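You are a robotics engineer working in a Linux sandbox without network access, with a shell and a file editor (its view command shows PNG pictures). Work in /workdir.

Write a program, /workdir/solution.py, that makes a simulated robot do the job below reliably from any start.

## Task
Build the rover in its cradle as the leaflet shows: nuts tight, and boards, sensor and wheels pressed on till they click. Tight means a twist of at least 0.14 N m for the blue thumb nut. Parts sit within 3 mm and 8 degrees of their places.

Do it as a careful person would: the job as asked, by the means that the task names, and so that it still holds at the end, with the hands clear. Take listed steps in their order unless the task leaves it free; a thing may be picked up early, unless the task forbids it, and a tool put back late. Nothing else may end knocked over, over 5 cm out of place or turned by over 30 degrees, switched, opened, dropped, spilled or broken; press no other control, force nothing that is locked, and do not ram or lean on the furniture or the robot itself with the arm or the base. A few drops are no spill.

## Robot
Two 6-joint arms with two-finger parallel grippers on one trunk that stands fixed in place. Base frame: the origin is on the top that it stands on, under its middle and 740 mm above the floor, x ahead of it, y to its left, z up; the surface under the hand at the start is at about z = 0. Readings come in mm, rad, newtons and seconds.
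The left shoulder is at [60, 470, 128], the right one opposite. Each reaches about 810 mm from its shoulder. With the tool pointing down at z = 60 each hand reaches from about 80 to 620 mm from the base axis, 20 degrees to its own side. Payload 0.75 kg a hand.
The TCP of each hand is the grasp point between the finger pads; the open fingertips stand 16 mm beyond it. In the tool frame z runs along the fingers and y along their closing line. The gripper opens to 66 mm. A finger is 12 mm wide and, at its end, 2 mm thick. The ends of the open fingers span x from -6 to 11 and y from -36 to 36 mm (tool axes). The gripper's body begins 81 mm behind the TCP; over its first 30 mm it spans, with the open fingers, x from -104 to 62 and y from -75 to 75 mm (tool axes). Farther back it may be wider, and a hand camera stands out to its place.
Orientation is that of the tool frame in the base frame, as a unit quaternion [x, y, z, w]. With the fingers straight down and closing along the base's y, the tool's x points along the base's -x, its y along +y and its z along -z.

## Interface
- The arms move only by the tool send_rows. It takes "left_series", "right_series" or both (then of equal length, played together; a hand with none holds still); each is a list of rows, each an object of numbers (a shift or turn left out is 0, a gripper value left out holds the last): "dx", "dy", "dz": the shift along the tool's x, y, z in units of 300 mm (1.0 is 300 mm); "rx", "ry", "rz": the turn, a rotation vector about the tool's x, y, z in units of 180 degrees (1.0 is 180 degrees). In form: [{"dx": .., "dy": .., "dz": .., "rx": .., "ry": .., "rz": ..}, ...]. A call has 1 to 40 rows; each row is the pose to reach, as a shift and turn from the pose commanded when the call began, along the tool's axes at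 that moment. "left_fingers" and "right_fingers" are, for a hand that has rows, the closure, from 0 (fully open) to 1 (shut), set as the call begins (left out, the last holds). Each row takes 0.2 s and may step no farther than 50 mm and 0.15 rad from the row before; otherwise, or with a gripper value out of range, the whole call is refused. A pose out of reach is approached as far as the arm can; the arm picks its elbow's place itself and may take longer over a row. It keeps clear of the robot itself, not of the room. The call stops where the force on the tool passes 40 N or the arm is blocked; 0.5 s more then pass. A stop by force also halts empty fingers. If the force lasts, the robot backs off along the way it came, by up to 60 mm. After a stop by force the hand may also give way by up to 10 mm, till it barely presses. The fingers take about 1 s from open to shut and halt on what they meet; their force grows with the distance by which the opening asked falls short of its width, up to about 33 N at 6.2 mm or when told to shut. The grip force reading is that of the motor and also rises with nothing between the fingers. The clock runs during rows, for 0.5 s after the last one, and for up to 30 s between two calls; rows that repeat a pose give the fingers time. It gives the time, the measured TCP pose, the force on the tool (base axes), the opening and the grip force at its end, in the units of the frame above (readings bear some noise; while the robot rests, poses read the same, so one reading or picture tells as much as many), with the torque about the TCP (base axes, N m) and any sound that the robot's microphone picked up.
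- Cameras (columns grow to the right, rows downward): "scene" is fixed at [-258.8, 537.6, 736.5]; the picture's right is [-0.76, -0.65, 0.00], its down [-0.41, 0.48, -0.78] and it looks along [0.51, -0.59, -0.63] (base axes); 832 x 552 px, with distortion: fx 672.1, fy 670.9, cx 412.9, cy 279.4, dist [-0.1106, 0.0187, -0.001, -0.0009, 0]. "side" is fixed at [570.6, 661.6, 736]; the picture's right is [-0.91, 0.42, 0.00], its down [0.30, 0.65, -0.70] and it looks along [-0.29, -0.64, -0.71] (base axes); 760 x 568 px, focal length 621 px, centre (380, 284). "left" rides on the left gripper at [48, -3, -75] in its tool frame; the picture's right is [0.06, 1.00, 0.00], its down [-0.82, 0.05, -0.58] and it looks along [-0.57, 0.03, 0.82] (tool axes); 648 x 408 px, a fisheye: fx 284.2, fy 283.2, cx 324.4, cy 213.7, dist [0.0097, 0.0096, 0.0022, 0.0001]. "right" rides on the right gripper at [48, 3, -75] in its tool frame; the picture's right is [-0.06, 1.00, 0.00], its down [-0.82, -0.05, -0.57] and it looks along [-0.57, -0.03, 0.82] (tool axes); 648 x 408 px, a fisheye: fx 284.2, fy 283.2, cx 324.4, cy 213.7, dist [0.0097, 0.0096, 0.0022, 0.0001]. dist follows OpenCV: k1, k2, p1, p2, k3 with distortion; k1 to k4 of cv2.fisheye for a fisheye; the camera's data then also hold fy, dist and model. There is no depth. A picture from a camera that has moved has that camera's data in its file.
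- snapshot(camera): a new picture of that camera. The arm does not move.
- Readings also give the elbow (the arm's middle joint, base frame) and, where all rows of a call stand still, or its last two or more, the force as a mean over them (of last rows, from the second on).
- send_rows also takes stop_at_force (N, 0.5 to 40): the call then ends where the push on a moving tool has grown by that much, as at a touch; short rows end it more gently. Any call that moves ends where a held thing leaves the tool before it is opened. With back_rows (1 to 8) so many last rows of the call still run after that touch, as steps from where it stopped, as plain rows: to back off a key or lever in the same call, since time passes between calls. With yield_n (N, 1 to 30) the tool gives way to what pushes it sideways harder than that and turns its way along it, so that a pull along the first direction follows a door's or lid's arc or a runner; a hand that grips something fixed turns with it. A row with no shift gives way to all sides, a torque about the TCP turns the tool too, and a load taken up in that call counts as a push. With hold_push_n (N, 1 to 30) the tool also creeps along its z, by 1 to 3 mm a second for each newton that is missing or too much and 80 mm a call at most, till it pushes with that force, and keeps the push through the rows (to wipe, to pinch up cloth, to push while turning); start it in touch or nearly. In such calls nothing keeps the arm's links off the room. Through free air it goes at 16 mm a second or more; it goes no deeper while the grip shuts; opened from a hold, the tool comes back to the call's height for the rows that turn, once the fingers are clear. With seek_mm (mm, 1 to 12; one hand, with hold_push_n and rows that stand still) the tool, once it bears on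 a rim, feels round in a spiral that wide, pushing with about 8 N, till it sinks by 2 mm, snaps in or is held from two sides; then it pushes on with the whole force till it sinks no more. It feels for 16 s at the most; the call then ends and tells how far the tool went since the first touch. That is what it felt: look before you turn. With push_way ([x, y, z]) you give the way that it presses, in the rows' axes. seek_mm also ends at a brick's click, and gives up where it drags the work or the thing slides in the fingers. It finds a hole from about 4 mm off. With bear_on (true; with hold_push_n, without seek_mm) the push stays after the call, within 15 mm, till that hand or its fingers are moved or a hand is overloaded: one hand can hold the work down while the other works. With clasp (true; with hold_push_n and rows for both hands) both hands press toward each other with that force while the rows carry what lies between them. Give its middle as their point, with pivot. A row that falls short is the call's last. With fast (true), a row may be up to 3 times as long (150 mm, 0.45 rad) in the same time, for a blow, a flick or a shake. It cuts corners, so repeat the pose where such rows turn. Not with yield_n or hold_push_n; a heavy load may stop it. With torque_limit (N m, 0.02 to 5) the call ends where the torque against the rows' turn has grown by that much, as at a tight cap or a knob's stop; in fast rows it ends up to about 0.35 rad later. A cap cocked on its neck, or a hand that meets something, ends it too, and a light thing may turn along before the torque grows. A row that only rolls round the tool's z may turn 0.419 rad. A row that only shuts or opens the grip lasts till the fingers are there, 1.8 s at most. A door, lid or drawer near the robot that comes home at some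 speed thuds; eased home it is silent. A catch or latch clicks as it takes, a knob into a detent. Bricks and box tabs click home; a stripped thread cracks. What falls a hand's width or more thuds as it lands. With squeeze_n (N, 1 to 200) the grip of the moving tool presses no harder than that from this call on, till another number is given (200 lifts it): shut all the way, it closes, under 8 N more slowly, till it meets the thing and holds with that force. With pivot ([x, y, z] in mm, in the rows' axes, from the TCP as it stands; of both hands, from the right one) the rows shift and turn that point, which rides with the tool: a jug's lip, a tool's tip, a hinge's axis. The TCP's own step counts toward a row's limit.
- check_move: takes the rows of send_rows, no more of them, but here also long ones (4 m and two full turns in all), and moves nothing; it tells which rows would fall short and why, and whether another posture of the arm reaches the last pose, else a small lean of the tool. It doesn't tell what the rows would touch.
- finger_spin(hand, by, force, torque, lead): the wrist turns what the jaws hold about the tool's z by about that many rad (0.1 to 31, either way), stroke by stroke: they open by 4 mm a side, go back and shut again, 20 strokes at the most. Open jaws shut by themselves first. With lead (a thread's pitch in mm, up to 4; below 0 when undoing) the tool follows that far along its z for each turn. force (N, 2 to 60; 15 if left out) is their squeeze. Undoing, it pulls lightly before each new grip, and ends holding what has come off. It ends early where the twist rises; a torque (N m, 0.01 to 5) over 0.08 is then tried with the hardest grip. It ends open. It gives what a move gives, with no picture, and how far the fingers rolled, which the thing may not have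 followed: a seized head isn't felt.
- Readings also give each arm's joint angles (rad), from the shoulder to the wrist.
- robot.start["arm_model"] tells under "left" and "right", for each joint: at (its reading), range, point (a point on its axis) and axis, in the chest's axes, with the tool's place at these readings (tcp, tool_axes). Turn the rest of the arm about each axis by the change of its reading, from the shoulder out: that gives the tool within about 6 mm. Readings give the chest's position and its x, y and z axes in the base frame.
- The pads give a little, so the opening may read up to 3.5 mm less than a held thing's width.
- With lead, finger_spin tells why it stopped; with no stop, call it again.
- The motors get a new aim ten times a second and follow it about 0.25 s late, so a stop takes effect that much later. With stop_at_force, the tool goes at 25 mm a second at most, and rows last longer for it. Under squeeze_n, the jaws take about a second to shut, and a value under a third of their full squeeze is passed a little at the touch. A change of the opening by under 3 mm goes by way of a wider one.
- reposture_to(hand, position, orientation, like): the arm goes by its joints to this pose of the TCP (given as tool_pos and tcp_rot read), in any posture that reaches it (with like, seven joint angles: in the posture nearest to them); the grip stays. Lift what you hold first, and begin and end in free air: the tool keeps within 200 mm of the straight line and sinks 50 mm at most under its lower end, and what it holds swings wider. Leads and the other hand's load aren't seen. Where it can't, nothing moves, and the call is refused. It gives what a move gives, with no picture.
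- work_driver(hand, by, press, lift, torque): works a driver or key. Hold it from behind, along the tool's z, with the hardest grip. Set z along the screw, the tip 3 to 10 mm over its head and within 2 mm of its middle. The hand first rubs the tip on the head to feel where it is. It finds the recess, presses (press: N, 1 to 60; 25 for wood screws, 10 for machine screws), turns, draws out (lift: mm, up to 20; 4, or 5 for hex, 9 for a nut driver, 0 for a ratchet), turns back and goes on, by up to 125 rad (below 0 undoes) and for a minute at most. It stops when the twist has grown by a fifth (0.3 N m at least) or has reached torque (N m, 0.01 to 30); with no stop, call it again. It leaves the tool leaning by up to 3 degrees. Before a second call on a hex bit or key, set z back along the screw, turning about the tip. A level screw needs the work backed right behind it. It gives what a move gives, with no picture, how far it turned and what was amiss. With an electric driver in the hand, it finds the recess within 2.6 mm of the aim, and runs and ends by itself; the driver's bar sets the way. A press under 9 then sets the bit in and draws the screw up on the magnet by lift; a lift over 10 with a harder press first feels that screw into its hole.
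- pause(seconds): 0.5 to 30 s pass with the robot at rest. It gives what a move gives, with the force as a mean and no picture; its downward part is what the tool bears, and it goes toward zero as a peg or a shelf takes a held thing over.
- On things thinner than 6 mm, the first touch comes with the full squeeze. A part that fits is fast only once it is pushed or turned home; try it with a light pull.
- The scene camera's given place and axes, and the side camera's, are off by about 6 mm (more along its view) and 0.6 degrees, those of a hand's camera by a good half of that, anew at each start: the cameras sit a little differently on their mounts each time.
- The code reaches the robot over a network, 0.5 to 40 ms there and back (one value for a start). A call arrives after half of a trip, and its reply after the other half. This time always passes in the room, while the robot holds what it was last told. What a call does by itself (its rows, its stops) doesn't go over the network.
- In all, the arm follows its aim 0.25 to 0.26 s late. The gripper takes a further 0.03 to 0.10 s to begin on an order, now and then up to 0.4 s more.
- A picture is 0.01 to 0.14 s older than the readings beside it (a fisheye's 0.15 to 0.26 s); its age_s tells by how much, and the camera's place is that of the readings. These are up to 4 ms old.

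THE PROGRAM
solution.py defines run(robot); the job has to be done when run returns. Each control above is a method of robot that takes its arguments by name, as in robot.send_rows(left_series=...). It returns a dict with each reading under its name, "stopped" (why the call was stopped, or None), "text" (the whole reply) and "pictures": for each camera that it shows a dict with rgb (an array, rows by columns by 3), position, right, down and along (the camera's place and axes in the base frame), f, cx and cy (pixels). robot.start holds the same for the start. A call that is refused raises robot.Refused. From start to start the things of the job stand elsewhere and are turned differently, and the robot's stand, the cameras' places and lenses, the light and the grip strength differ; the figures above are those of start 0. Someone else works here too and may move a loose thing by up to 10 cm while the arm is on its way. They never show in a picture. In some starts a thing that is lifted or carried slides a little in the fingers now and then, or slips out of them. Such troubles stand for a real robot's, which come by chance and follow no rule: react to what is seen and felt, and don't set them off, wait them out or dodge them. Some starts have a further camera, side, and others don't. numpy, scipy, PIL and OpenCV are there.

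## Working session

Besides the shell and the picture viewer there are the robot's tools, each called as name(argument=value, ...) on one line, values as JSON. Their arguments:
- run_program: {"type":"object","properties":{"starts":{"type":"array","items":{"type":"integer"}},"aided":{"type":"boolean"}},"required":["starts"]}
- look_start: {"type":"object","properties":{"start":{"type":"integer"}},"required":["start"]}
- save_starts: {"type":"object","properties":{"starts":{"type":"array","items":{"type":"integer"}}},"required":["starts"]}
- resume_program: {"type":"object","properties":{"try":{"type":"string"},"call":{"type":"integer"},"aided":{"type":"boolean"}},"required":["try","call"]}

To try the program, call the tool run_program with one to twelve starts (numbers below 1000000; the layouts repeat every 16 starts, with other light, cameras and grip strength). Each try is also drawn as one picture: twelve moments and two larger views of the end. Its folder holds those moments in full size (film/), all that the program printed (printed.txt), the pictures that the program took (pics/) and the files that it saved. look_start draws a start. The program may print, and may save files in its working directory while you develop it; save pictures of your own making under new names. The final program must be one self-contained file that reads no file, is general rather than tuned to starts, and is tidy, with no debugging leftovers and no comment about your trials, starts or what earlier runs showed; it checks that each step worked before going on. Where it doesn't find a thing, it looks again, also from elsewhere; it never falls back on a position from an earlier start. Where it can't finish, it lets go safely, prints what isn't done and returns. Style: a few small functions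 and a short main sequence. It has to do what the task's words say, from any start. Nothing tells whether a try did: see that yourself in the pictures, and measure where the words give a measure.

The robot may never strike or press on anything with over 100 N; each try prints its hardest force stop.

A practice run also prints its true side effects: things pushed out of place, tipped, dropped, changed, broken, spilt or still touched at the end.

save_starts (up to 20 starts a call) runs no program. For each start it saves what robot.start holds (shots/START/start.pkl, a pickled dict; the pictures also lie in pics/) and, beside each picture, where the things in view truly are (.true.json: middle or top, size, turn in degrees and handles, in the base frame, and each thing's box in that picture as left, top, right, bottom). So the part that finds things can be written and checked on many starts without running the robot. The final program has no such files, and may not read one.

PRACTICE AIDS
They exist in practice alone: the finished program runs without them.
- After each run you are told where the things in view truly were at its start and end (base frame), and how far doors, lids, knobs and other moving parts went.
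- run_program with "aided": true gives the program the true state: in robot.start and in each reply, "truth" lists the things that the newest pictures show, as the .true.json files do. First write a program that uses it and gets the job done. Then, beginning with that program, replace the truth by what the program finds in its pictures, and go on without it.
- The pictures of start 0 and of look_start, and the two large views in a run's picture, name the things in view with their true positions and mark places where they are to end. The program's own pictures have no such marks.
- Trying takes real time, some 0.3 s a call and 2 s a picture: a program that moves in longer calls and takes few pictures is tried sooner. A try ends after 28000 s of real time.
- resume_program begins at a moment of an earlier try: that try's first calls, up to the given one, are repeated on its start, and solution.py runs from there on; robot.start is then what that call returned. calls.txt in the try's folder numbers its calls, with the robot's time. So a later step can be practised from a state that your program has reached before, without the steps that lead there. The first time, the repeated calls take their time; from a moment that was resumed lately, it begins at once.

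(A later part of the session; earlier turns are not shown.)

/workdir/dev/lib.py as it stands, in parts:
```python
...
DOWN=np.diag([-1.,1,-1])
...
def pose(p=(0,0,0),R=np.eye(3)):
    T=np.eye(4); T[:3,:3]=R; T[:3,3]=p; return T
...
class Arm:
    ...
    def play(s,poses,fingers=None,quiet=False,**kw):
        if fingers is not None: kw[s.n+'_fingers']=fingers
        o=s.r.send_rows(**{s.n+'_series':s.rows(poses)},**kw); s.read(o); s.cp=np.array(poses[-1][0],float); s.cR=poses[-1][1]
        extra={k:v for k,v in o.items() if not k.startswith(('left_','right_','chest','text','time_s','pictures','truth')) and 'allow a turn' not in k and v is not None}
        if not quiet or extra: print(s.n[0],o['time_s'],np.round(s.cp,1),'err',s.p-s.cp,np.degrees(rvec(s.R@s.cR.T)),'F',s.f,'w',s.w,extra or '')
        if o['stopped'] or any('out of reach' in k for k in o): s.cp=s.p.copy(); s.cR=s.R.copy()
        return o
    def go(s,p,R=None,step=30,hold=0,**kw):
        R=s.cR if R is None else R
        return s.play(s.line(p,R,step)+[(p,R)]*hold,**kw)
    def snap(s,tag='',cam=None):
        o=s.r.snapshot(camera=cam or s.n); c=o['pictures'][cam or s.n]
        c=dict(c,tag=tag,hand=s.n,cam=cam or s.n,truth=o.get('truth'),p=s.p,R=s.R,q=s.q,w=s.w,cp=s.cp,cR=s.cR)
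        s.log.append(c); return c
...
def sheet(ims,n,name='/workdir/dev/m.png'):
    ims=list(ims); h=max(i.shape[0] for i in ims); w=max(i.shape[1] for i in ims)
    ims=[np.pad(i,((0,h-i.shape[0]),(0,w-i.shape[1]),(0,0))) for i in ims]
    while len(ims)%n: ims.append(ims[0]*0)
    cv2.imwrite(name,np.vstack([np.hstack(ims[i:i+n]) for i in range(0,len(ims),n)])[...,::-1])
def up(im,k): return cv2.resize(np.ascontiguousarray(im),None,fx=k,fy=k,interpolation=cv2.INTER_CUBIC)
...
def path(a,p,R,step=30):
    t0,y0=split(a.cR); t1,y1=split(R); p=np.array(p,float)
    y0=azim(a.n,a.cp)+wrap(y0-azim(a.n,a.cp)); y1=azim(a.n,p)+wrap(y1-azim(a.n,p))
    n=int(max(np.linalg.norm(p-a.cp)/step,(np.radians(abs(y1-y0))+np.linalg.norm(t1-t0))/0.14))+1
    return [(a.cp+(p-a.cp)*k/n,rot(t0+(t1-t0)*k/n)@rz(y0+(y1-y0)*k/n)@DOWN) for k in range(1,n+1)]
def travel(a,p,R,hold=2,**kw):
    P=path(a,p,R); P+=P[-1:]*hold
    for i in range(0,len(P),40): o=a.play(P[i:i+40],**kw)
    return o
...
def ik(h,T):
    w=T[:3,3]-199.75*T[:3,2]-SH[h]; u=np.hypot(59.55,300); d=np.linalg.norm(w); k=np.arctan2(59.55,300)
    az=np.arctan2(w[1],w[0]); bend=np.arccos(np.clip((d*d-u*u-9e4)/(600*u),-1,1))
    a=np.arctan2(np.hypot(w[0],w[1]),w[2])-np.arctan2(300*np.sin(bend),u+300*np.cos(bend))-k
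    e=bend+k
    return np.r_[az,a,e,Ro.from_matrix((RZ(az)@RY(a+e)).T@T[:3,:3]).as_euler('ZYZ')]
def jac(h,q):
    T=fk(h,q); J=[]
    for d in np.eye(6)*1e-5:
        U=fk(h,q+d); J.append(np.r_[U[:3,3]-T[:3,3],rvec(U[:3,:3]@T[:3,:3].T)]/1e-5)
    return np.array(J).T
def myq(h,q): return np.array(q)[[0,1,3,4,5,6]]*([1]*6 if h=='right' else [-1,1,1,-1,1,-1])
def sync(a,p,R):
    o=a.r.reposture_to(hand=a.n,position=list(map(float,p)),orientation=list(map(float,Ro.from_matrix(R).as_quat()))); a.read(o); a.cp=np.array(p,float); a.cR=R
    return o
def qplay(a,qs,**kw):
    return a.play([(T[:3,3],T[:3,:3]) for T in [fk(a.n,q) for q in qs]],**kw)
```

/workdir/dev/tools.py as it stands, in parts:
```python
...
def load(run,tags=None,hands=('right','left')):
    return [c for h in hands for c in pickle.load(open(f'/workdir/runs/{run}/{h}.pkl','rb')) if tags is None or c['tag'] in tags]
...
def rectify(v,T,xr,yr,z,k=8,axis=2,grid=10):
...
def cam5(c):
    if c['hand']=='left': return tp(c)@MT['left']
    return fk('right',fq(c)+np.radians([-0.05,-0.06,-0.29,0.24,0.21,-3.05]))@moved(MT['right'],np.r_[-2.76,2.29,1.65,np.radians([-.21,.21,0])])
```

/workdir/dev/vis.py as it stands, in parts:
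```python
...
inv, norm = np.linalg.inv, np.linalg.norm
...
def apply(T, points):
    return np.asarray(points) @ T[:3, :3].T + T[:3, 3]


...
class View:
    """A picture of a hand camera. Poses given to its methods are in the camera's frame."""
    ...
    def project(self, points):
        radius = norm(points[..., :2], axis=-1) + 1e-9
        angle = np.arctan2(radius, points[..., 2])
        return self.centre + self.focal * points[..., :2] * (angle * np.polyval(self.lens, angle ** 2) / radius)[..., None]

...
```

View /workdir/dev/m.png

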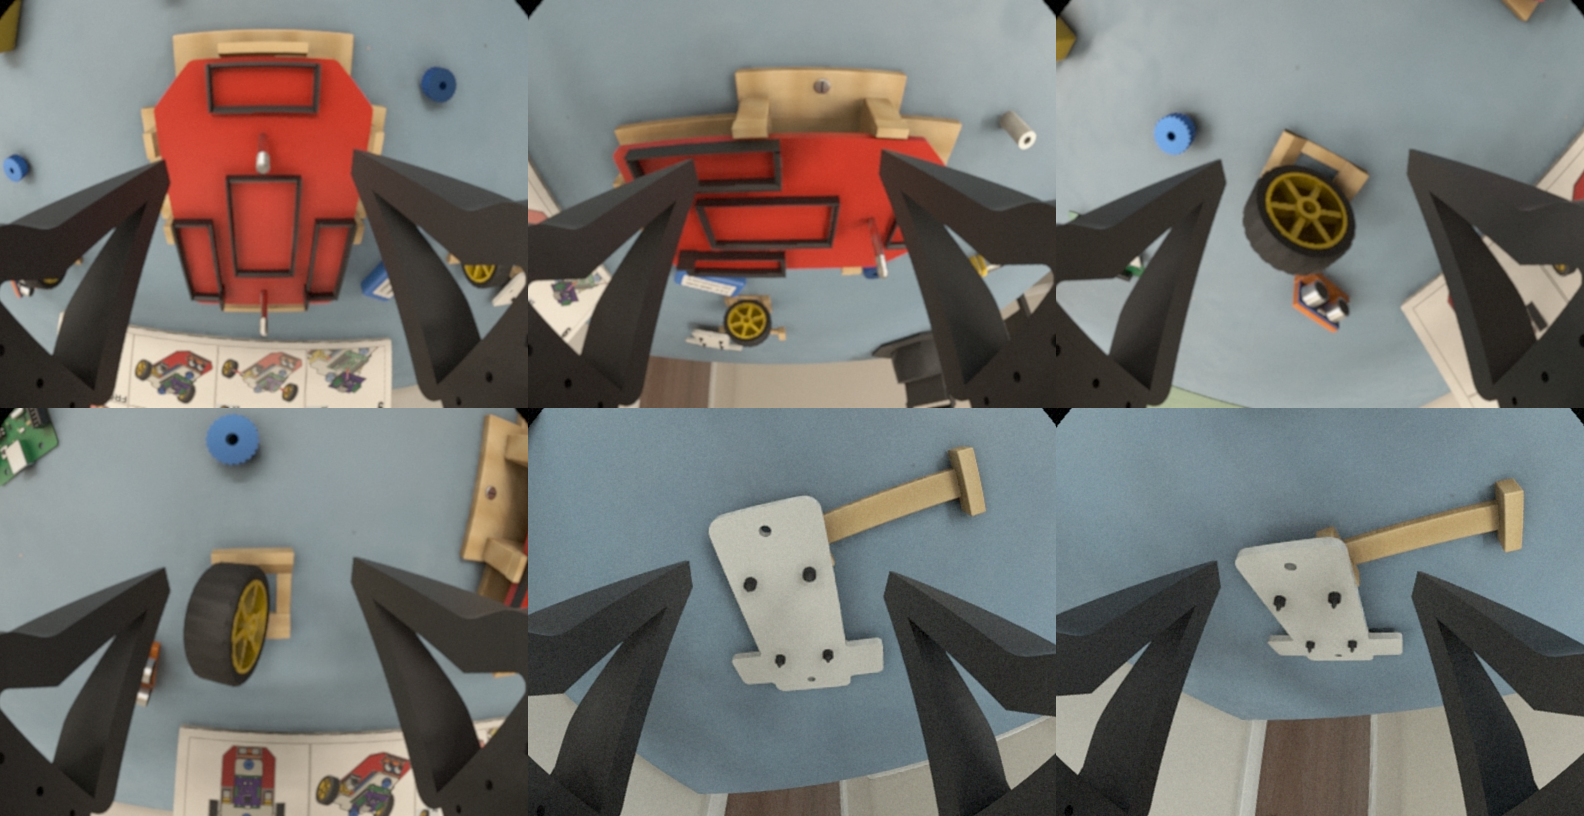

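```bash
cd /workdir; cat > solution.py <<'E'
import sys; sys.path.insert(0,'/workdir/dev')
from lib import *
def run(robot):
    sys.stdout=open("log.txt","w",buffering=1)
    L=Arm(robot,'left'); a=Arm(robot,'right'); rec=[]
    def note(tag): rec.append((tag,ik(a.n,pose(a.cp,a.cR)),myq(a.n,a.q),a.p,a.f,np.array(a.o['right_torque'])))
    for c in ([420,-450],[500,-260]):
        travel(a,c+[130],DOWN,fingers=1.); sync(a,c+[60,],DOWN); note('free')
        for z in (40,30,20,10,0,-10,-20,-10,0):
            a.go(c+[z],DOWN,hold=2); note('cart')
        q0=ik(a.n,pose(a.cp,a.cR))
        for j in range(6):
            for s in (1,2,1,0,-1,-2,-1,0):
                qplay(a,[q0+np.eye(6)[j]*s*.012]*3); note(f'j{j}')
        a.go(c+[60],DOWN)
        for n in (5,15,28):
            sync(a,c+[60,],DOWN); a.go(c+[35],DOWN)
            o=a.play([(a.cp,a.cR)]*25,hold_push_n=n); print(o['text']); note('hp'); a.snap()
            a.play([(a.cp,a.cR)]*3); note('hp2')
            a.go(c+[100],DOWN); note('hp3')
    pickle.dump(rec,open('rec.pkl','wb'))
E
```

```text
(no output)
```

run_program(starts=[7], aided=true)

```text
start 7: the program ran to its end; ended at 187 s after 156 calls; force stops 39, the hardest at 62 N; side effects: none; picture: runs/011_start7/film.png
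truly, at the start (base frame, mm): gear motor middle [155.0, 204.0, 11.0], turned 145.0 degrees; spacer sleeve middle [448.0, -151.0, 11.0], turned -23.0 degrees; gear motor middle [171.0, -225.0, 11.0], turned 26.0 degrees; spacer sleeve middle [267.0, 116.0, 11.0], turned -162.0 degrees; battery pack middle [184.0, -132.0, 9.0], turned 158.0 degrees; rover deck middle [330.0, 371.0, 13.0], turned -36.0 degrees; rover wheel middle [340.0, 185.0, 27.0], turned 0.0 degrees; blue thumb nut middle [165.0, 64.0, 7.0], turned -28.0 degrees; rover wheel middle [340.0, -205.0, 27.0], turned 0.0 degrees; blue thumb nut middle [273.0, -147.0, 7.0], turned -144.0 degrees; rover controller board middle [-11.0, -283.0, 5.0], turned 25.0 degrees; motor shield middle [348.0, -345.0, 10.0], turned -42.0 degrees; distance sensor middle [436.0, 29.0, 14.0], turned 148.0 degrees; rover chassis middle [289.0, -10.0, 45.0], turned -90.0 degrees; rover leaflet middle [585.0, -53.0, 133.0], turned -93.0 degrees
truly, at the end (base frame, mm): gear motor middle [155.0, 204.0, 11.0], turned 145.0 degrees; spacer sleeve middle [448.0, -151.0, 11.0], turned -23.0 degrees; gear motor middle [171.0, -225.0, 11.0], turned 26.0 degrees; spacer sleeve middle [267.0, 116.0, 11.0], turned -162.0 degrees; battery pack middle [184.0, -132.0, 9.0], turned 158.0 degrees; rover deck middle [330.0, 371.0, 13.0], turned -36.0 degrees; rover wheel middle [340.0, 185.0, 27.0], turned 0.0 degrees; blue thumb nut middle [165.0, 64.0, 7.0], turned -28.0 degrees; rover wheel middle [340.0, -205.0, 27.0], turned 0.0 degrees; blue thumb nut middle [273.0, -147.0, 7.0], turned -144.0 degrees; rover controller board middle [-11.0, -283.0, 5.0], turned 25.0 degrees; motor shield middle [348.0, -345.0, 10.0], turned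 -42.0 degrees; distance sensor middle [436.0, 29.0, 14.0], turned 148.0 degrees; rover leaflet middle [616.0, -54.0, 133.0], turned -85.0 degrees; rover chassis middle [289.0, -10.0, 45.0], turned -90.0 degrees
```

```bash
cd /workdir; cut -c1-230 runs/011_start7/log.txt | sed -n '1,14p;58,135p' | grep -v '^left\|^chest\|elbow'
```

```text
r 3.6 [ 420. -450.  130.] err [-1.9  2.1  2.8] [ 0.92 -0.46 -0.  ] F [1.4 0.9 2.2] w 0.0 
r 5.7 [ 420. -450.   40.] err [-1.7  0.1 -1.5] [0.23 0.46 0.23] F [0.6 0.2 2.8] w 0.0 
r 6.8 [ 420. -450.   30.] err [-1.8  0.2 -2.2] [0.23 0.46 0.11] F [ 1.6 -0.7  2.1] w 0.0 
r 7.9 [ 420. -450.   20.] err [-1.6  0.2 -1.8] [0.23 0.46 0.11] F [ 2.  -1.3  3. ] w 0.0 
r 9.0 [ 420. -450.   10.] err [-1.5  0.3  6.1] [0.23 0.34 0.11] F [-5.3 -0.4 22.5] w 0.0 
r 10.0 [ 420. -450.    0.] err [-1.6 -1.5 16.4] [0. 0. 0.] F [-3.2 -0.1  0.3] w 0.0 {'stopped': 'stopped in row 3 (right hand): the force on the tool passed its limit at 47 N (the readings are from after the stop); the commanded p
r 11.0 [ 420. -450.  -10.] err [-1.1 -1.2 26.1] [ 0.   -0.23  0.  ] F [-1.9  0.2  3.3] w 0.0 {'stopped': 'stopped in row 3 (right hand): the force on the tool passed its limit at 52 N (the readings are from after the stop); the co
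r 12.0 [ 420. -450.  -20.] err [-1.4 -1.3 36.2] [-0.46 -0.92  0.34] F [-3.8 -0.3  1.3] w 0.0 {'stopped': 'stopped in row 3 (right hand): the force on the tool passed its limit at 62 N (the readings are from after the stop); the co
r 13.0 [ 420. -450.  -10.] err [-2.7 -0.1 26.1] [ 0.34 -0.34 -0.11] F [-2.   1.   3.5] w 0.0 {'stopped': 'stopped in row 3 (right hand): the force on the tool passed its limit at 52 N (the readings are from after the stop); the co
r 14.1 [ 420. -450.    0.] err [-2.8  0.1 15.8] [ 0.   -0.34 -0.11] F [-17.9  -1.3  34.9] w 0.0 {'stops so far': '4, the hardest at 62 N'}
r 14.8 [ 419.7 -445.7    0. ] err [-2.53 -4.32 16.  ] [ 0.   -0.34 -0.69] F [-1.1  0.3  3.7] w 0.0 {'stopped': 'stopped in row 2 (right hand): the force on the tool passed its limit at 41 N (the readings are from after the stop); 
r 16.0 [ 419.4 -441.4    0. ] err [-2.22 -8.53 16.  ] [-0.34 -0.23 -1.03] F [-1.2  0.1  2.7] w 0.0 {'stopped': 'stopped in row 3 (right hand): the force on the tool passed its limit at 40 N (the readings are from after the stop); 
r 17.1 [ 419.7 -445.7    0. ] err [-2.53 -3.92 15.8 ] [-0.11 -0.23 -0.11] F [-19.5  -1.6  33.8] w 0.0 {'stops so far': '6, the hardest at 62 N'}
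r 18.0 [ 420. -450.    0.] err [-2.8  0.1 16. ] [-0.11 -0.23  0.57] F [-1.7 -0.6  3.1] w 0.0 {'stopped': 'stopped in row 2 (right hand): the force on the tool passed its limit at 40 N (the readings are from after the stop); the co
r 66.1 [ 420. -450.    0.] err [-2.5  0.1 16. ] [-0.   -0.11  0.46] F [-1.7  0.1  2.5] w 0.0 {'stopped': 'stopped in row 3 (right hand): the force on the tool passed its limit at 40 N (the readings are from after the stop); the co
r 67.0 [ 420. -450.   60.] err [-3.7  0.  -8. ] [0.   1.03 0.34] F [-0.1 -0.2 -3.8] w 0.0 {'stops so far': '36, the hardest at 62 N'}
r 68.5 [ 420. -450.   35.] err [-0.9  0.5 -1.7] [0.   0.57 0.11] F [1.4 0.5 2.9] w 0.0 {'stops so far': '36, the hardest at 62 N'}
r 74.0 [ 420. -450.   35.] err [ -1.4   0.3 -18.9] [0.   0.46 0.11] F [-0.2  0.4  7.5] w 0.0 {'stops so far': '36, the hardest at 62 N'}
time_s: 74.0
right_tool_pos: [418.6, -449.7, 16.1]
right_tcp_rot: [-0.001, 1.0, 0.0, -0.004]
right_force: [-0.2, 0.4, 7.5]
right_mean force: [0.29, 0.48, 6.56]
right_torque: [-0.02, 0.17, -0.04]
right_grip_width: 0.0
right_gripper_force: 0.0
right_joint angles: [0.056, 0.237, 0.0, 2.018, 0.002, 0.895, 0.052]
right joints allow a turn about the tool's z of: [2.967, -2.967]
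stops so far: 36, the hardest at 62 N
r 75.1 [ 420. -450.   35.] err [ -1.4   0.3 -18.9] [0.   0.46 0.11] F [0.1 1.1 7.1] w 0.0 {'stops so far': '36, the hardest at 62 N'}
r 76.2 [ 420. -450.  100.] err [ -7.3  -0.4 -29.7] [-0.11  2.18  0.11] F [-0.4 -0.3 -3.8] w 0.0 {'stops so far': '36, the hardest at 62 N'}
r 77.8 [ 420. -450.   35.] err [-1.1  0.2 -1.8] [0.   0.57 0.11] F [0.3 0.3 2.3] w 0.0 {'stops so far': '36, the hardest at 62 N'}
r 83.3 [ 420. -450.   35.] err [ -1.4   0.2 -19.1] [0.11 0.34 0.11] F [-3.9  0.4 15.3] w 0.0 {'stops so far': '36, the hardest at 62 N'}
time_s: 83.3
right_tool_pos: [418.6, -449.8, 15.9]
right_tcp_rot: [-0.001, 1.0, 0.001, -0.003]
right_force: [-3.9, 0.4, 15.3]
right_mean force: [-3.76, 0.05, 15.45]
right_torque: [-0.03, 0.23, -0.03]
right_grip_width: 0.0
right_gripper_force: 0.1
right_joint angles: [0.056, 0.237, 0.0, 2.021, 0.002, 0.89, 0.051]
right joints allow a turn about the tool's z of: [2.967, -2.967]
stops so far: 36, the hardest at 62 N
r 84.4 [ 420. -450.   35.] err [ -1.4   0.2 -19.1] [0.11 0.34 0.11] F [-3.4  0.1 15.7] w 0.0 {'stops so far': '36, the hardest at 62 N'}
r 85.5 [ 420. -450.  100.] err [ -5.9  -0.2 -36.3] [0.   2.06 0.11] F [ 0.3  0.3 -2.9] w 0.0 {'stops so far': '36, the hardest at 62 N'}
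r 87.0 [ 420. -450.   35.] err [-0.7  0.2 -1.8] [0.   0.57 0.23] F [1.1 0.9 2.3] w 0.0 {'stops so far': '36, the hardest at 62 N'}
r 89.0 [ 420. -450.   35.] err [ -0.7   0.  -19.2] [0.11 0.23 0.23] F [-2.8 -0.6  3.9] w 0.0 {'stopped': 'stopped in row 8 (right hand): the force on the tool passed its limit at 43 N (the readings are from after the stop); the co
time_s: 89.0
right_tool_pos: [419.3, -450.0, 15.8]
right_tcp_rot: [-0.002, 1.0, 0.001, -0.002]
right_force: [-2.8, -0.6, 3.9]
right_mean force: [-2.49, 0.61, 12.68]
right_torque: [-0.06, -0.06, -0.04]
right_grip_width: 0.0
right_gripper_force: 0.2
right_joint angles: [0.054, 0.237, 0.0, 2.019, 0.002, 0.888, 0.049]
right joints allow a turn about the tool's z of: [2.967, -2.967]
```

```bash
cd /workdir; grep -m1 -o "stopped in row 3.*" runs/011_start7/log.txt; cat > solution.py <<'E'
import sys; sys.path.insert(0,'/workdir/dev')
from lib import *
def run(robot):
    sys.stdout=open("log.txt","w",buffering=1)
    L=Arm(robot,'left'); a=Arm(robot,'right'); rec=[]
    def note(tag): rec.append((tag,ik(a.n,pose(a.cp,a.cR)),myq(a.n,a.q),a.p,np.array(a.o.get('right_mean force',a.f)),np.array(a.o['right_torque']),a.f))
    for c in ([420,-450],[600,-450]):
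        travel(a,c+[130],DOWN,fingers=1.); sync(a,c+[60,],DOWN); note('free')
        for z in [40,32]+list(range(28,-20,-2)):
            a.go(c+[z],DOWN,hold=2); note('cart')
            if a.f[2]>20: break
        q0=ik(a.n,pose(a.cp,a.cR))
        for j in range(6):
            for s in (1,2,1,0,-1,-2,-1,0):
                qplay(a,[q0+np.eye(6)[j]*s*[.008,.004,.004,.01,.01,.012][j]]*3); note(f'j{j}')
        a.go(c+[60],DOWN)
        for n in (5,15,22):
            sync(a,c+[60,],DOWN); a.go(c+[28],DOWN)
            o=a.play([(a.cp,a.cR)]*25,hold_push_n=n); note('hp')
            a.go(c+[70],DOWN); note('hp3')
        sync(a,c+[60,],DOWN); a.go(c+[28],DOWN)
        o=a.play([(a.cp,a.cR)]*10,hold_push_n=12,seek_mm=3); print(o['text']); note('seek')
        a.go(c+[70],DOWN); note('hp3')
        sync(a,c+[60,],DOWN); a.go(c+[38],DOWN)
        o=a.go(c+[0],DOWN,step=2,stop_at_force=5); print(o['text']); note('stop')
        a.go(c+[70],DOWN); note('hp3')
    pickle.dump(rec,open('rec.pkl','wb'))
E
```

```text
stopped in row 3 (right hand): the force on the tool passed its limit at 47 N (the readings are from after the stop); the commanded pose is now the measured one', 'stops so far': '1, the hardest at 47 N', 'stopped in row 3 (right hand)': 'the force on the tool passed its limit at 47 N (the readings are from after the stop); the commanded pose is now the measured one'}
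```

run_program(starts=[7], aided=true)

```text
start 7: the program ran to its end; ended at 248 s after 169 calls; force stops 0; side effects: none; picture: runs/012_start7/film.png
truly, at the start (base frame, mm): gear motor middle [155.0, 204.0, 11.0], turned 145.0 degrees; spacer sleeve middle [448.0, -151.0, 11.0], turned -23.0 degrees; gear motor middle [171.0, -225.0, 11.0], turned 26.0 degrees; spacer sleeve middle [267.0, 116.0, 11.0], turned -162.0 degrees; battery pack middle [184.0, -132.0, 9.0], turned 158.0 degrees; rover deck middle [330.0, 371.0, 13.0], turned -36.0 degrees; rover wheel middle [340.0, 185.0, 27.0], turned 0.0 degrees; blue thumb nut middle [165.0, 64.0, 7.0], turned -28.0 degrees; rover wheel middle [340.0, -205.0, 27.0], turned 0.0 degrees; blue thumb nut middle [273.0, -147.0, 7.0], turned -144.0 degrees; rover controller board middle [-11.0, -283.0, 5.0], turned 25.0 degrees; motor shield middle [348.0, -345.0, 10.0], turned -42.0 degrees; distance sensor middle [436.0, 29.0, 14.0], turned 148.0 degrees; rover chassis middle [289.0, -10.0, 45.0], turned -90.0 degrees; rover leaflet middle [585.0, -53.0, 133.0], turned -93.0 degrees
truly, at the end (base frame, mm): gear motor middle [155.0, 204.0, 11.0], turned 145.0 degrees; spacer sleeve middle [448.0, -151.0, 11.0], turned -23.0 degrees; gear motor middle [171.0, -225.0, 11.0], turned 26.0 degrees; spacer sleeve middle [267.0, 116.0, 11.0], turned -162.0 degrees; battery pack middle [184.0, -132.0, 9.0], turned 158.0 degrees; rover deck middle [330.0, 371.0, 13.0], turned -36.0 degrees; rover wheel middle [340.0, 185.0, 27.0], turned 0.0 degrees; blue thumb nut middle [165.0, 64.0, 7.0], turned -28.0 degrees; rover wheel middle [340.0, -205.0, 27.0], turned 0.0 degrees;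 blue thumb nut middle [273.0, -147.0, 7.0], turned -144.0 degrees; rover controller board middle [-11.0, -283.0, 5.0], turned 25.0 degrees; motor shield middle [348.0, -345.0, 10.0], turned -42.0 degrees; distance sensor middle [436.0, 29.0, 14.0], turned 148.0 degrees; rover chassis middle [289.0, -10.0, 45.0], turned -90.0 degrees; rover leaflet middle [585.0, -53.0, 133.0], turned -93.0 degrees
```

```bash
cd /workdir/dev; cat > t1.py <<'E'
from lib import *
rec=pickle.load(open('../runs/012_start7/rec.pkl','rb'))
last=None
for i,(tag,c,q,p,fm,m,f) in enumerate(rec):
    J=jac('right',q); tau=J[:3].T@f/1000+J[3:].T@m
    if tag[0]=='j' and (i%2): continue
    print(tag,p.round(1),((c-q)*1000).round(0).astype(int),(-tau).round(1),f)
E
python3 t1.py | tr -s ' '; grep -i "seek\|felt\|stopped\|spiral" ../runs/012_start7/log.txt | cut -c1-500
```

```text
free [ 419.1 -450.3 58.1] [ 1 -5 0 -2 -3 6] [ 0.4 1.2 0.8 0.1 -0.1 0. ] [ 0. -1.2 3.4]
cart [ 418.7 -450.1 38.4] [ 1 -4 -1 -2 -4 1] [0.6 1. 1.1 0.3 0.2 0. ] [ 1.7 -1.6 2.5]
cart [ 418. -450.3 29.3] [-1 -5 -3 -2 -3 1] [-0.1 0.7 0.4 -0. -0.1 0.1] [0. 0.1 2.2]
cart [ 418.4 -450.2 26.2] [-1 -4 -2 0 -4 1] [0.2 1.1 1. 0. 0.1 0. ] [ 1. -0.4 3.1]
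cart [ 418.6 -449.9 24. ] [-1 -4 -2 0 -1 1] [ 0.2 0.8 0.6 0.1 -0.1 0.1] [ 0.4 -0.6 2.4]
cart [ 418.7 -450. 21.5] [-1 -7 0 0 -3 1] [ 0.4 0.8 0.8 0.1 0.1 -0. ] [ 1.1 -1.1 2.3]
cart [ 419.5 -449.8 19.2] [ -1 -10 2 0 -2 1] [0.3 0.7 0.7 0.1 0.1 0. ] [ 1.1 -0.7 2. ]
cart [ 419.2 -449.8 18. ] [-1 -8 1 0 -4 1] [-0. 1.1 0.8 -0.1 -0. -0. ] [0.5 0.2 3.1]
cart [ 419. -449.7 15.9] [-1 -6 1 0 -3 1] [-0.1 1.9 1.1 -0.1 -0.1 -0. ] [0. 0.2 5.5]
cart [ 419. -449.7 15.9] [ -1 -2 3 0 -10 1] [ 0.1 3.2 2.2 0.1 -0.1 0. ] [ 0.8 -0.3 9.3]
cart [ 419. -449.7 15.8] [ -1 2 3 0 -15 1] [-0.2 4.9 2.6 -0.1 -0.6 0. ] [-1.2 0.4 14.9]
cart [ 419. -449.7 15.8] [ -1 7 5 0 -21 1] [-0.1 5.9 2.8 -0.1 -1. 0. ] [-2.6 0.1 18.3]
cart [ 418.9 -449.8 15.8] [ -1 14 4 0 -20 1] [-0.2 6.9 2.9 -0.1 -1.3 0. ] [-4.4 0.2 21.8]
j0 [ 418.8 -449.8 15.8] [ 13 14 2 3 -20 1] [ 1.1 6.5 1.5 0.4 -1.9 -0.1] [-7.9 -3.2 21.5]
j0 [ 418.9 -449.7 15.7] [ -3 14 4 3 -20 1] [ 0.2 6.8 1.7 0.1 -1.9 0. ] [-8. -1. 22.]
j0 [ 419. -449.7 15.7] [-17 14 4 -2 -20 1] [-0.8 6.7 1.9 -0.2 -1.8 0.1] [-7.4 1.5 22. ]
j0 [ 418.9 -449.8 15.8] [ 1 14 4 -2 -20 1] [ 0. 6.7 1.6 0. -1.9 -0. ] [-8.3 -0.5 21.8]
j1 [ 418.9 -449.8 15.7] [ -1 22 2 0 -20 -1] [-0.3 8.5 2.1 -0.1 -2.2 0. ] [-10.4 0.2 27.4]
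j1 [ 418.9 -449.8 15.7] [ -1 14 2 2 -20 -3] [ 0.2 7.2 2.5 0.1 -1.6 0.1] [-6.5 -1. 22.9]
j1 [ 418.9 -449.8 15.8] [ -1 6 2 0 -20 -1] [ 0.2 5.5 1.8 0.1 -1.3 -0. ] [-5.2 -0.7 17.8]
j1 [ 418.9 -449.8 15.8] [ -1 14 2 -2 -18 1] [-0.2 6.7 2.6 -0.1 -1.4 0. ] [-4.8 0.2 21.3]
j2 [ 418.8 -449.9 15.8] [ -1 18 7 -2 -13 1] [ 0.1 7.5 3.3 0.1 -1.2 -0. ] [-4.5 -0.5 23.1]
j2 [ 418.8 -449.8 15.8] [ -1 18 -1 2 -13 -1] [ 0.2 7.2 3.3 0.1 -1.2 -0. ] [-3.8 -0.6 22.3]
j2 [ 419. -449.7 15.8] [ -1 13 -2 0 -23 -1] [-0.1 6.2 0.9 -0.1 -2.2 -0. ] [-9.5 -0.1 20.8]
j2 [ 418.9 -449.8 15.8] [ -1 14 2 2 -18 -1] [ 0.2 6.8 1.8 0.1 -1.8 0. ] [-8. -1.2 22.1]
j3 [ 418.9 -449.9 15.8] [ 3 14 2 13 -18 -1] [ 0.7 6.8 1.8 0.5 -1.9 0.1] [-7.4 -2.6 22.2]
j3 [ 419. -449.9 15.8] [ 3 14 2 -7 -18 1] [ 0.1 7.3 2.6 -0.1 -1.5 -0.1] [-6. -0.3 22.9]
j3 [ 418.9 -449.6 15.7] [ -4 14 2 -11 -18 -1] [-0.9 6. 1. -0.5 -1.8 -0. ] [-9.2 2. 19.7]
j3 [ 418.8 -449.6 15.7] [ -4 14 2 9 -18 3] [-0.4 6.8 2.6 -0. -1.5 0.1] [-5.2 0.6 21.8]
j4 [ 419. -449.7 15.8] [-3 13 6 5 -5 1] [ 0.1 5.6 2.5 0.3 -0.7 0.1] [-3.3 -0.8 16.7]
j4 [ 419. -449.7 15.8] [ -3 13 6 2 -25 3] [ 0.1 6.3 1.4 0. -1.9 0. ] [-8.1 -0.7 20.6]
j4 [ 418.9 -449.7 15.7] [ -1 16 0 -2 -36 4] [-0.3 7.4 0.7 -0.1 -2.9 -0.1] [-12.2 0.2 25.7]
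j4 [ 418.9 -449.8 15.8] [ -1 18 -1 -2 -13 6] [-0. 7.3 2.2 0. -1.7 -0. ] [-7.8 -0.3 23.3]
j5 [ 418.9 -449.9 15.8] [ -1 18 -1 0 -13 13] [-0.3 6.4 1.3 0.1 -2. 0.2] [-8.8 -0.2 21.2]
j5 [ 418.9 -449.9 15.8] [ -1 18 -1 0 -13 -10] [ 0.1 6.9 1.8 -0. -1.8 -0.1] [-8.1 -0.4 22.3]
j5 [ 419. -449.7 15.8] [ -1 18 -1 -2 -13 -7] [-0.4 7.2 2.7 -0.2 -1.5 -0.1] [-5.6 1. 22.9]
j5 [ 419. -449.8 15.8] [ -1 18 -1 -2 -13 10] [-0.3 6.8 2.5 0. -1.5 0.2] [-5.5 0.1 21.7]
hp [ 418.7 -450.2 15.9] [ -1 -24 -14 -2 35 4] [ 0.1 2.5 1.6 0.2 -0.2 0.1] [ 0. -0.6 7.5]
hp3 [ 414. -450.4 45.4] [ 1 -45 -33 0 45 4] [-0.1 -1.1 -0.7 0. 0.1 0.1] [ 0.3 0.1 -3.3]
hp [ 418.6 -450. 15.8] [ -1 -22 -18 -2 38 4] [-0.3 5.4 2.1 -0. -1.1 0.1] [-4.3 0.3 17.1]
hp3 [ 413.5 -450.7 41.9] [ 1 -50 -40 0 57 4] [-0.2 -1.8 -1.4 0. -0. 0.1] [-0.7 0.3 -5.2]
hp [ 417.8 -450.1 15.8] [ 1 -20 -21 0 42 4] [-0.1 7.2 1.7 -0. -2.1 0. ] [-8.8 -0.1 23.7]
hp3 [ 412.3 -450.6 38.6] [ 1 -55 -47 0 66 4] [ 0.2 -1.5 -1. 0.1 0.1 0. ] [ 0. -0.5 -4.4]
seek [ 419.1 -450.2 15.8] [ -1 -31 -5 2 22 -11] [-0.1 1.6 -0.9 -0. -1.2 0.1] [-6. -0.2 6.2]
hp3 [ 416.6 -450.9 46.7] [ 1 -53 -19 2 34 -4] [-0.1 -1.1 -0.6 -0.2 0.1 -0.1] [ 0.3 0.7 -3.3]
stop [ 418.6 -450.4 15.9] [-1 1 1 0 -2 2] [0.5 0.4 1. 0.2 0.5 0.1] [ 2.1 -1.4 0.2]
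hp3 [ 414.7 -450.2 63.8] [ 1 -12 -7 -2 -11 3] [-0.3 -1.3 -0.8 -0.2 0.1 -0.1] [ 0.3 1.1 -3.8]
free [ 597.9 -447. 54.7] [-5 -8 -5 -3 -2 0] [ 0.1 1.2 0.7 -0. 0. -0.1] [ 0.3 -0.1 2.3]
cart [ 598.4 -446.9 34.9] [-5 -9 2 -3 -4 0] [-0.2 1.5 1. -0.2 0.1 -0.1] [1. 0.6 2.7]
cart [ 598.9 -447.2 26.9] [ -5 -12 4 -2 -4 0] [ 0.1 1.6 1. -0.1 0. -0.1] [0.8 0.1 3. ]
cart [ 597.3 -447.1 21.9] [-5 -9 -5 -2 0 0] [-0.1 1.6 0.9 -0.2 -0.1 -0.1] [0.3 0.4 3.1]
cart [ 597.8 -447.3 20.4] [-5 -7 -5 -2 0 0] [-0.2 1.6 1.2 -0.2 0.2 -0.1] [1.8 0.8 2.9]
cart [ 597. -447.3 17.8] [ -5 -7 -11 -2 4 0] [-0.2 2. 1.4 -0.2 0.2 -0.1] [1.5 0.7 3.6]
cart [ 597.3 -447.3 16.4] [-5 -6 -8 -2 0 0] [-0.4 2.1 1.4 -0.3 0.2 -0.1] [1.4 1. 3.8]
cart [ 597.2 -447.3 15.6] [-5 -6 -6 -2 -1 0] [-0.1 2.7 1.4 -0.1 -0.1 -0.1] [0.3 0.4 5.2]
cart [ 597.2 -447.2 15.5] [-5 -4 -3 -2 -6 0] [ 0.2 4. 1.2 0. -0.9 -0.1] [-4.3 -0.4 8.5]
cart [ 597.2 -447.2 15.5] [ -5 -1 -1 -2 -11 0] [-0.4 4.5 1.4 -0.2 -1.1 -0.1] [-4. 0.7 9.8]
cart [ 597.2 -447.2 15.5] [ -5 1 2 -2 -15 0] [-0.1 6.1 2.3 -0.1 -1.1 -0.1] [-3.5 0.1 12.7]
cart [ 597.2 -447.2 15.4] [ -5 6 0 -2 -18 0] [-0.2 7.9 3.8 -0.1 -0.6 -0.1] [-0.7 0.4 15.7]
cart [ 597.2 -447.2 15.4] [ -5 8 3 -2 -23 0] [-0.4 8. 3.1 -0.2 -1.3 -0.1] [-4.4 0.7 16.6]
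cart [ 597.2 -447.2 15.4] [ -5 11 5 -2 -28 0] [-0.1 9.6 4. -0.1 -1.3 -0. ] [-3.5 0.2 19.6]
cart [ 597.1 -447.2 15.4] [ -5 13 6 -2 -31 0] [-0.3 9.5 3.7 -0.2 -1.6 -0.1] [-4.8 0.6 19.7]
cart [ 597.1 -447.2 15.4] [ -5 18 6 -2 -34 2] [-0.5 11. 4.2 -0.2 -1.8 -0.1] [-5.9 0.7 22.8]
j0 [ 597.1 -447.2 15.4] [ 11 18 6 0 -34 0] [ 0.9 8.8 0.3 0.4 -4. 0.1] [-18.9 -2.6 20.5]
j0 [ 597.1 -447.2 15.4] [ -7 20 2 2 -29 0] [-0.7 9.8 3.2 -0.1 -2.1 0.1] [-7.9 0.8 20.9]
j0 [ 597.2 -447.2 15.4] [-21 20 2 -2 -29 2] [-1.2 9. 1. -0.4 -3.5 0. ] [-16.6 1.4 20.5]
j0 [ 597.1 -447.2 15.4] [ -5 20 2 2 -29 -1] [-0.3 8.6 1. -0.1 -3.2 0.1] [-15.4 -0.2 19.5]
j1 [ 597.1 -447.2 15.3] [ -5 28 2 2 -29 -1] [-0.6 11.4 3.1 -0.2 -2.9 -0. ] [-11.9 0.7 24.7]
j1 [ 597.1 -447.2 15.4] [ -5 20 4 2 -30 -1] [ 0.1 8.2 0.4 0.1 -3.6 -0. ] [-17.1 -0.8 19. ]
j1 [ 597.1 -447.2 15.4] [ -5 13 1 2 -27 -1] [-0.2 7.8 0.6 -0.1 -3.2 -0. ] [-15.5 -0.2 17.8]
j1 [ 597. -447.2 15.4] [ -5 23 -3 2 -23 -1] [ 0.1 10.8 4. -0. -1.9 0. ] [-6.3 -0.4 22.5]
j2 [ 597. -447.3 15.4] [ -5 25 0 2 -18 -1] [-0.3 11.5 4.8 -0.1 -1.5 -0. ] [-4.4 0.5 23.3]
j2 [ 597.1 -447.2 15.4] [ -5 21 1 2 -27 0] [-0.2 9.3 0.3 -0. -4.1 -0. ] [-20.1 -0.4 21.6]
j2 [ 597.2 -447.1 15.3] [ -5 16 1 2 -37 0] [-1. 8.6 -0.2 -0.3 -4.4 0.1] [-21.1 0.8 20.7]
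j2 [ 597.1 -447.2 15.4] [ -5 21 1 2 -27 0] [ 0.1 10.4 3.9 0.1 -1.8 0.1] [-5.8 -0.7 21.7]
j3 [ 597.1 -447.4 15.5] [ -1 23 -1 10 -25 -1] [ 0.5 10.1 3.9 0.3 -1.7 0.1] [-5.3 -1.3 21. ]
j3 [ 597.2 -447.3 15.4] [ -3 21 1 -5 -27 0] [-0.5 9.6 1.4 -0.3 -3.3 -0.1] [-15.9 0.3 21.4]
j3 [ 597.1 -447. 15.3] [ -8 20 2 -11 -29 0] [-0.8 8.7 -0. -0.3 -4.1 0.1] [-20.2 0.5 20.5]
j3 [ 597.1 -447.1 15.3] [ -8 21 1 9 -27 -1] [-0.5 10.3 3.7 0. -2. 0.1] [-6.8 0.5 21.8]
j4 [ 597.2 -447.2 15.4] [ -7 20 4 3 -10 -1] [-0.7 8.3 1.8 -0. -2.4 0.1] [-11.5 0.6 18. ]
j4 [ 597.2 -447.2 15.4] [ -5 20 4 -2 -30 0] [-0. 9.9 2.4 0. -2.9 -0.1] [-12. -0.3 21.8]
j4 [ 597.2 -447.2 15.3] [ -5 21 1 -2 -45 0] [-0.2 11.2 2.1 -0.2 -3.8 -0.1] [-16. -0.1 25.2]
j4 [ 597.2 -447.2 15.4] [ -5 25 -5 0 -20 0] [-0.4 9.2 1. -0. -3.4 0.1] [-16.7 -0.1 20.7]
j5 [ 597.2 -447.4 15.4] [ -5 23 -5 0 -22 9] [-0.2 9.1 1. 0.1 -3.4 0.2] [-16.7 -0.6 20.6]
j5 [ 597.2 -447.3 15.4] [ -5 23 -3 0 -22 -7] [-0.2 8.8 0.7 -0.1 -3.6 -0.1] [-17.6 -0.2 20.2]
j5 [ 597.3 -447.1 15.4] [ -5 23 -3 -2 -23 -8] [-0.5 8.9 0.8 -0.2 -3.6 -0.1] [-17.4 0.4 20.4]
j5 [ 597.3 -447.1 15.4] [ -5 21 -1 -2 -25 14] [-0.2 8.3 0.6 0. -3.5 0.2] [-16.7 -0.6 19.1]
hp [ 598.2 -447.7 15.4] [ -5 -18 -8 -2 12 9] [-0.6 3.9 2.5 -0.1 0.2 0.1] [2.1 1. 7.1]
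hp3 [ 593.7 -448. 36.5] [ -3 -48 -25 -2 18 9] [ 0.5 -1.7 -0.9 0.2 0.1 0.1] [-0.1 -1.1 -3.2]
hp [ 597.6 -448.1 15.3] [ -3 -13 -21 -2 22 9] [-0.6 8.2 3.5 -0.1 -1. 0.1] [-2.9 0.9 16.7]
hp3 [ 592.5 -448.1 26.7] [ -3 -52 -54 -2 52 7] [-0.2 -2.1 -1.3 0. -0.1 0.1] [-1. 0.2 -3.8]
hp [ 597.8 -448.4 15.3] [ -3 -8 -29 0 33 7] [-0.4 11. 4.1 -0.1 -1.9 0.1] [-6.3 0.3 22.9]
hp3 [ 592.1 -448.4 23.5] [ -3 -46 -72 0 73 7] [-0.4 -1.4 -1.4 -0.1 -0.6 0. ] [-3.2 0.6 -2.2]
seek [ 598.7 -448.2 15.5] [ -3 -23 -1 2 7 -5] [-0.2 6.1 1.6 0.1 -1.7 0.1] [-6.4 -0.1 13.3]
hp3 [ 595.5 -449.5 31.5] [ -1 -57 -25 0 33 -1] [ 0. -1.9 -0.8 -0.1 0.3 -0.1] [ 1. 0.2 -3.9]
stop [ 597.8 -449.5 15.8] [ 0 -1 1 0 -2 2] [0.2 0.6 1.2 0.1 0.8 0.1] [ 3.8 -0.4 0.4]
hp3 [ 595.8 -449.5 59.2] [ 0 -27 12 -2 -26 0] [ 0.5 -1.3 0.3 0.1 0.9 -0. ] [ 4.9 -0.7 -2.9]
r 122.0 [ 420. -450.    0.] err [-1.4 -0.4 15.9] [-0.11  0.46 -0.23] F [ 2.1 -1.4  0.2] w 0.0 {'stopped': "stopped in row 13 (right hand): the force on the tool changed by as much as was asked; the commanded pose now lies on the row's line, as far along as the tool got", 'stopped in row 13 (right hand)': "the force on the tool changed by as much as was asked; the commanded pose now lies on the row's line, as far along as the tool got"}
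stopped in row 13 (right hand): the force on the tool changed by as much as was asked; the commanded pose now lies on the row's line, as far along as the tool got
r 246.4 [ 600. -450.    0.] err [-2.2  0.5 15.8] [ 0.    0.69 -0.11] F [ 3.8 -0.4  0.4] w 0.0 {'stopped': "stopped in row 11 (right hand): the force on the tool changed by as much as was asked; the commanded pose now lies on the row's line, as far along as the tool got", 'stopped in row 11 (right hand)': "the force on the tool changed by as much as was asked; the commanded pose now lies on the row's line, as far along as the tool got"}
stopped in row 11 (right hand): the force on the tool changed by as much as was asked; the commanded pose now lies on the row's line, as far along as the tool got
```

```bash
cd /workdir
cd dev; cat > t1.py <<'E'
from tools import *
par,Ts,CC=pickle.load(open('ch.pkl','rb')); print({k:round(v,2) for k,v in par.items() if k[0]=='g'})
C=load('005_start13',['chassis'],['right'])
ims=[rectify(View(C[i]),Ts[i],(-120,120),(-120,120),z,2.2,grid=20) for i,z in ((0,-29),(5,-29),(5,3))]
sheet(ims,3)
W=load('005_start13',['wheel']); ims=[]
for c in W:
    v=View(c); p=v.project(apply(inv(cam5(c)),[390,-205,27.]))
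    ims.append(up(cv2.getRectSubPix((255*(v.rgb/255)**.6).astype('uint8'),(150,150),tuple(map(float,p))),1.6))
sheet(ims,6,'m2.png')
E
python3 t1.py
```

```text
{'g': np.float64(69.74), 'gh': np.float64(36.56), 'gr': np.float64(2.58), 'gt': np.float64(2.31), 'gc': np.float64(1.89)}
```

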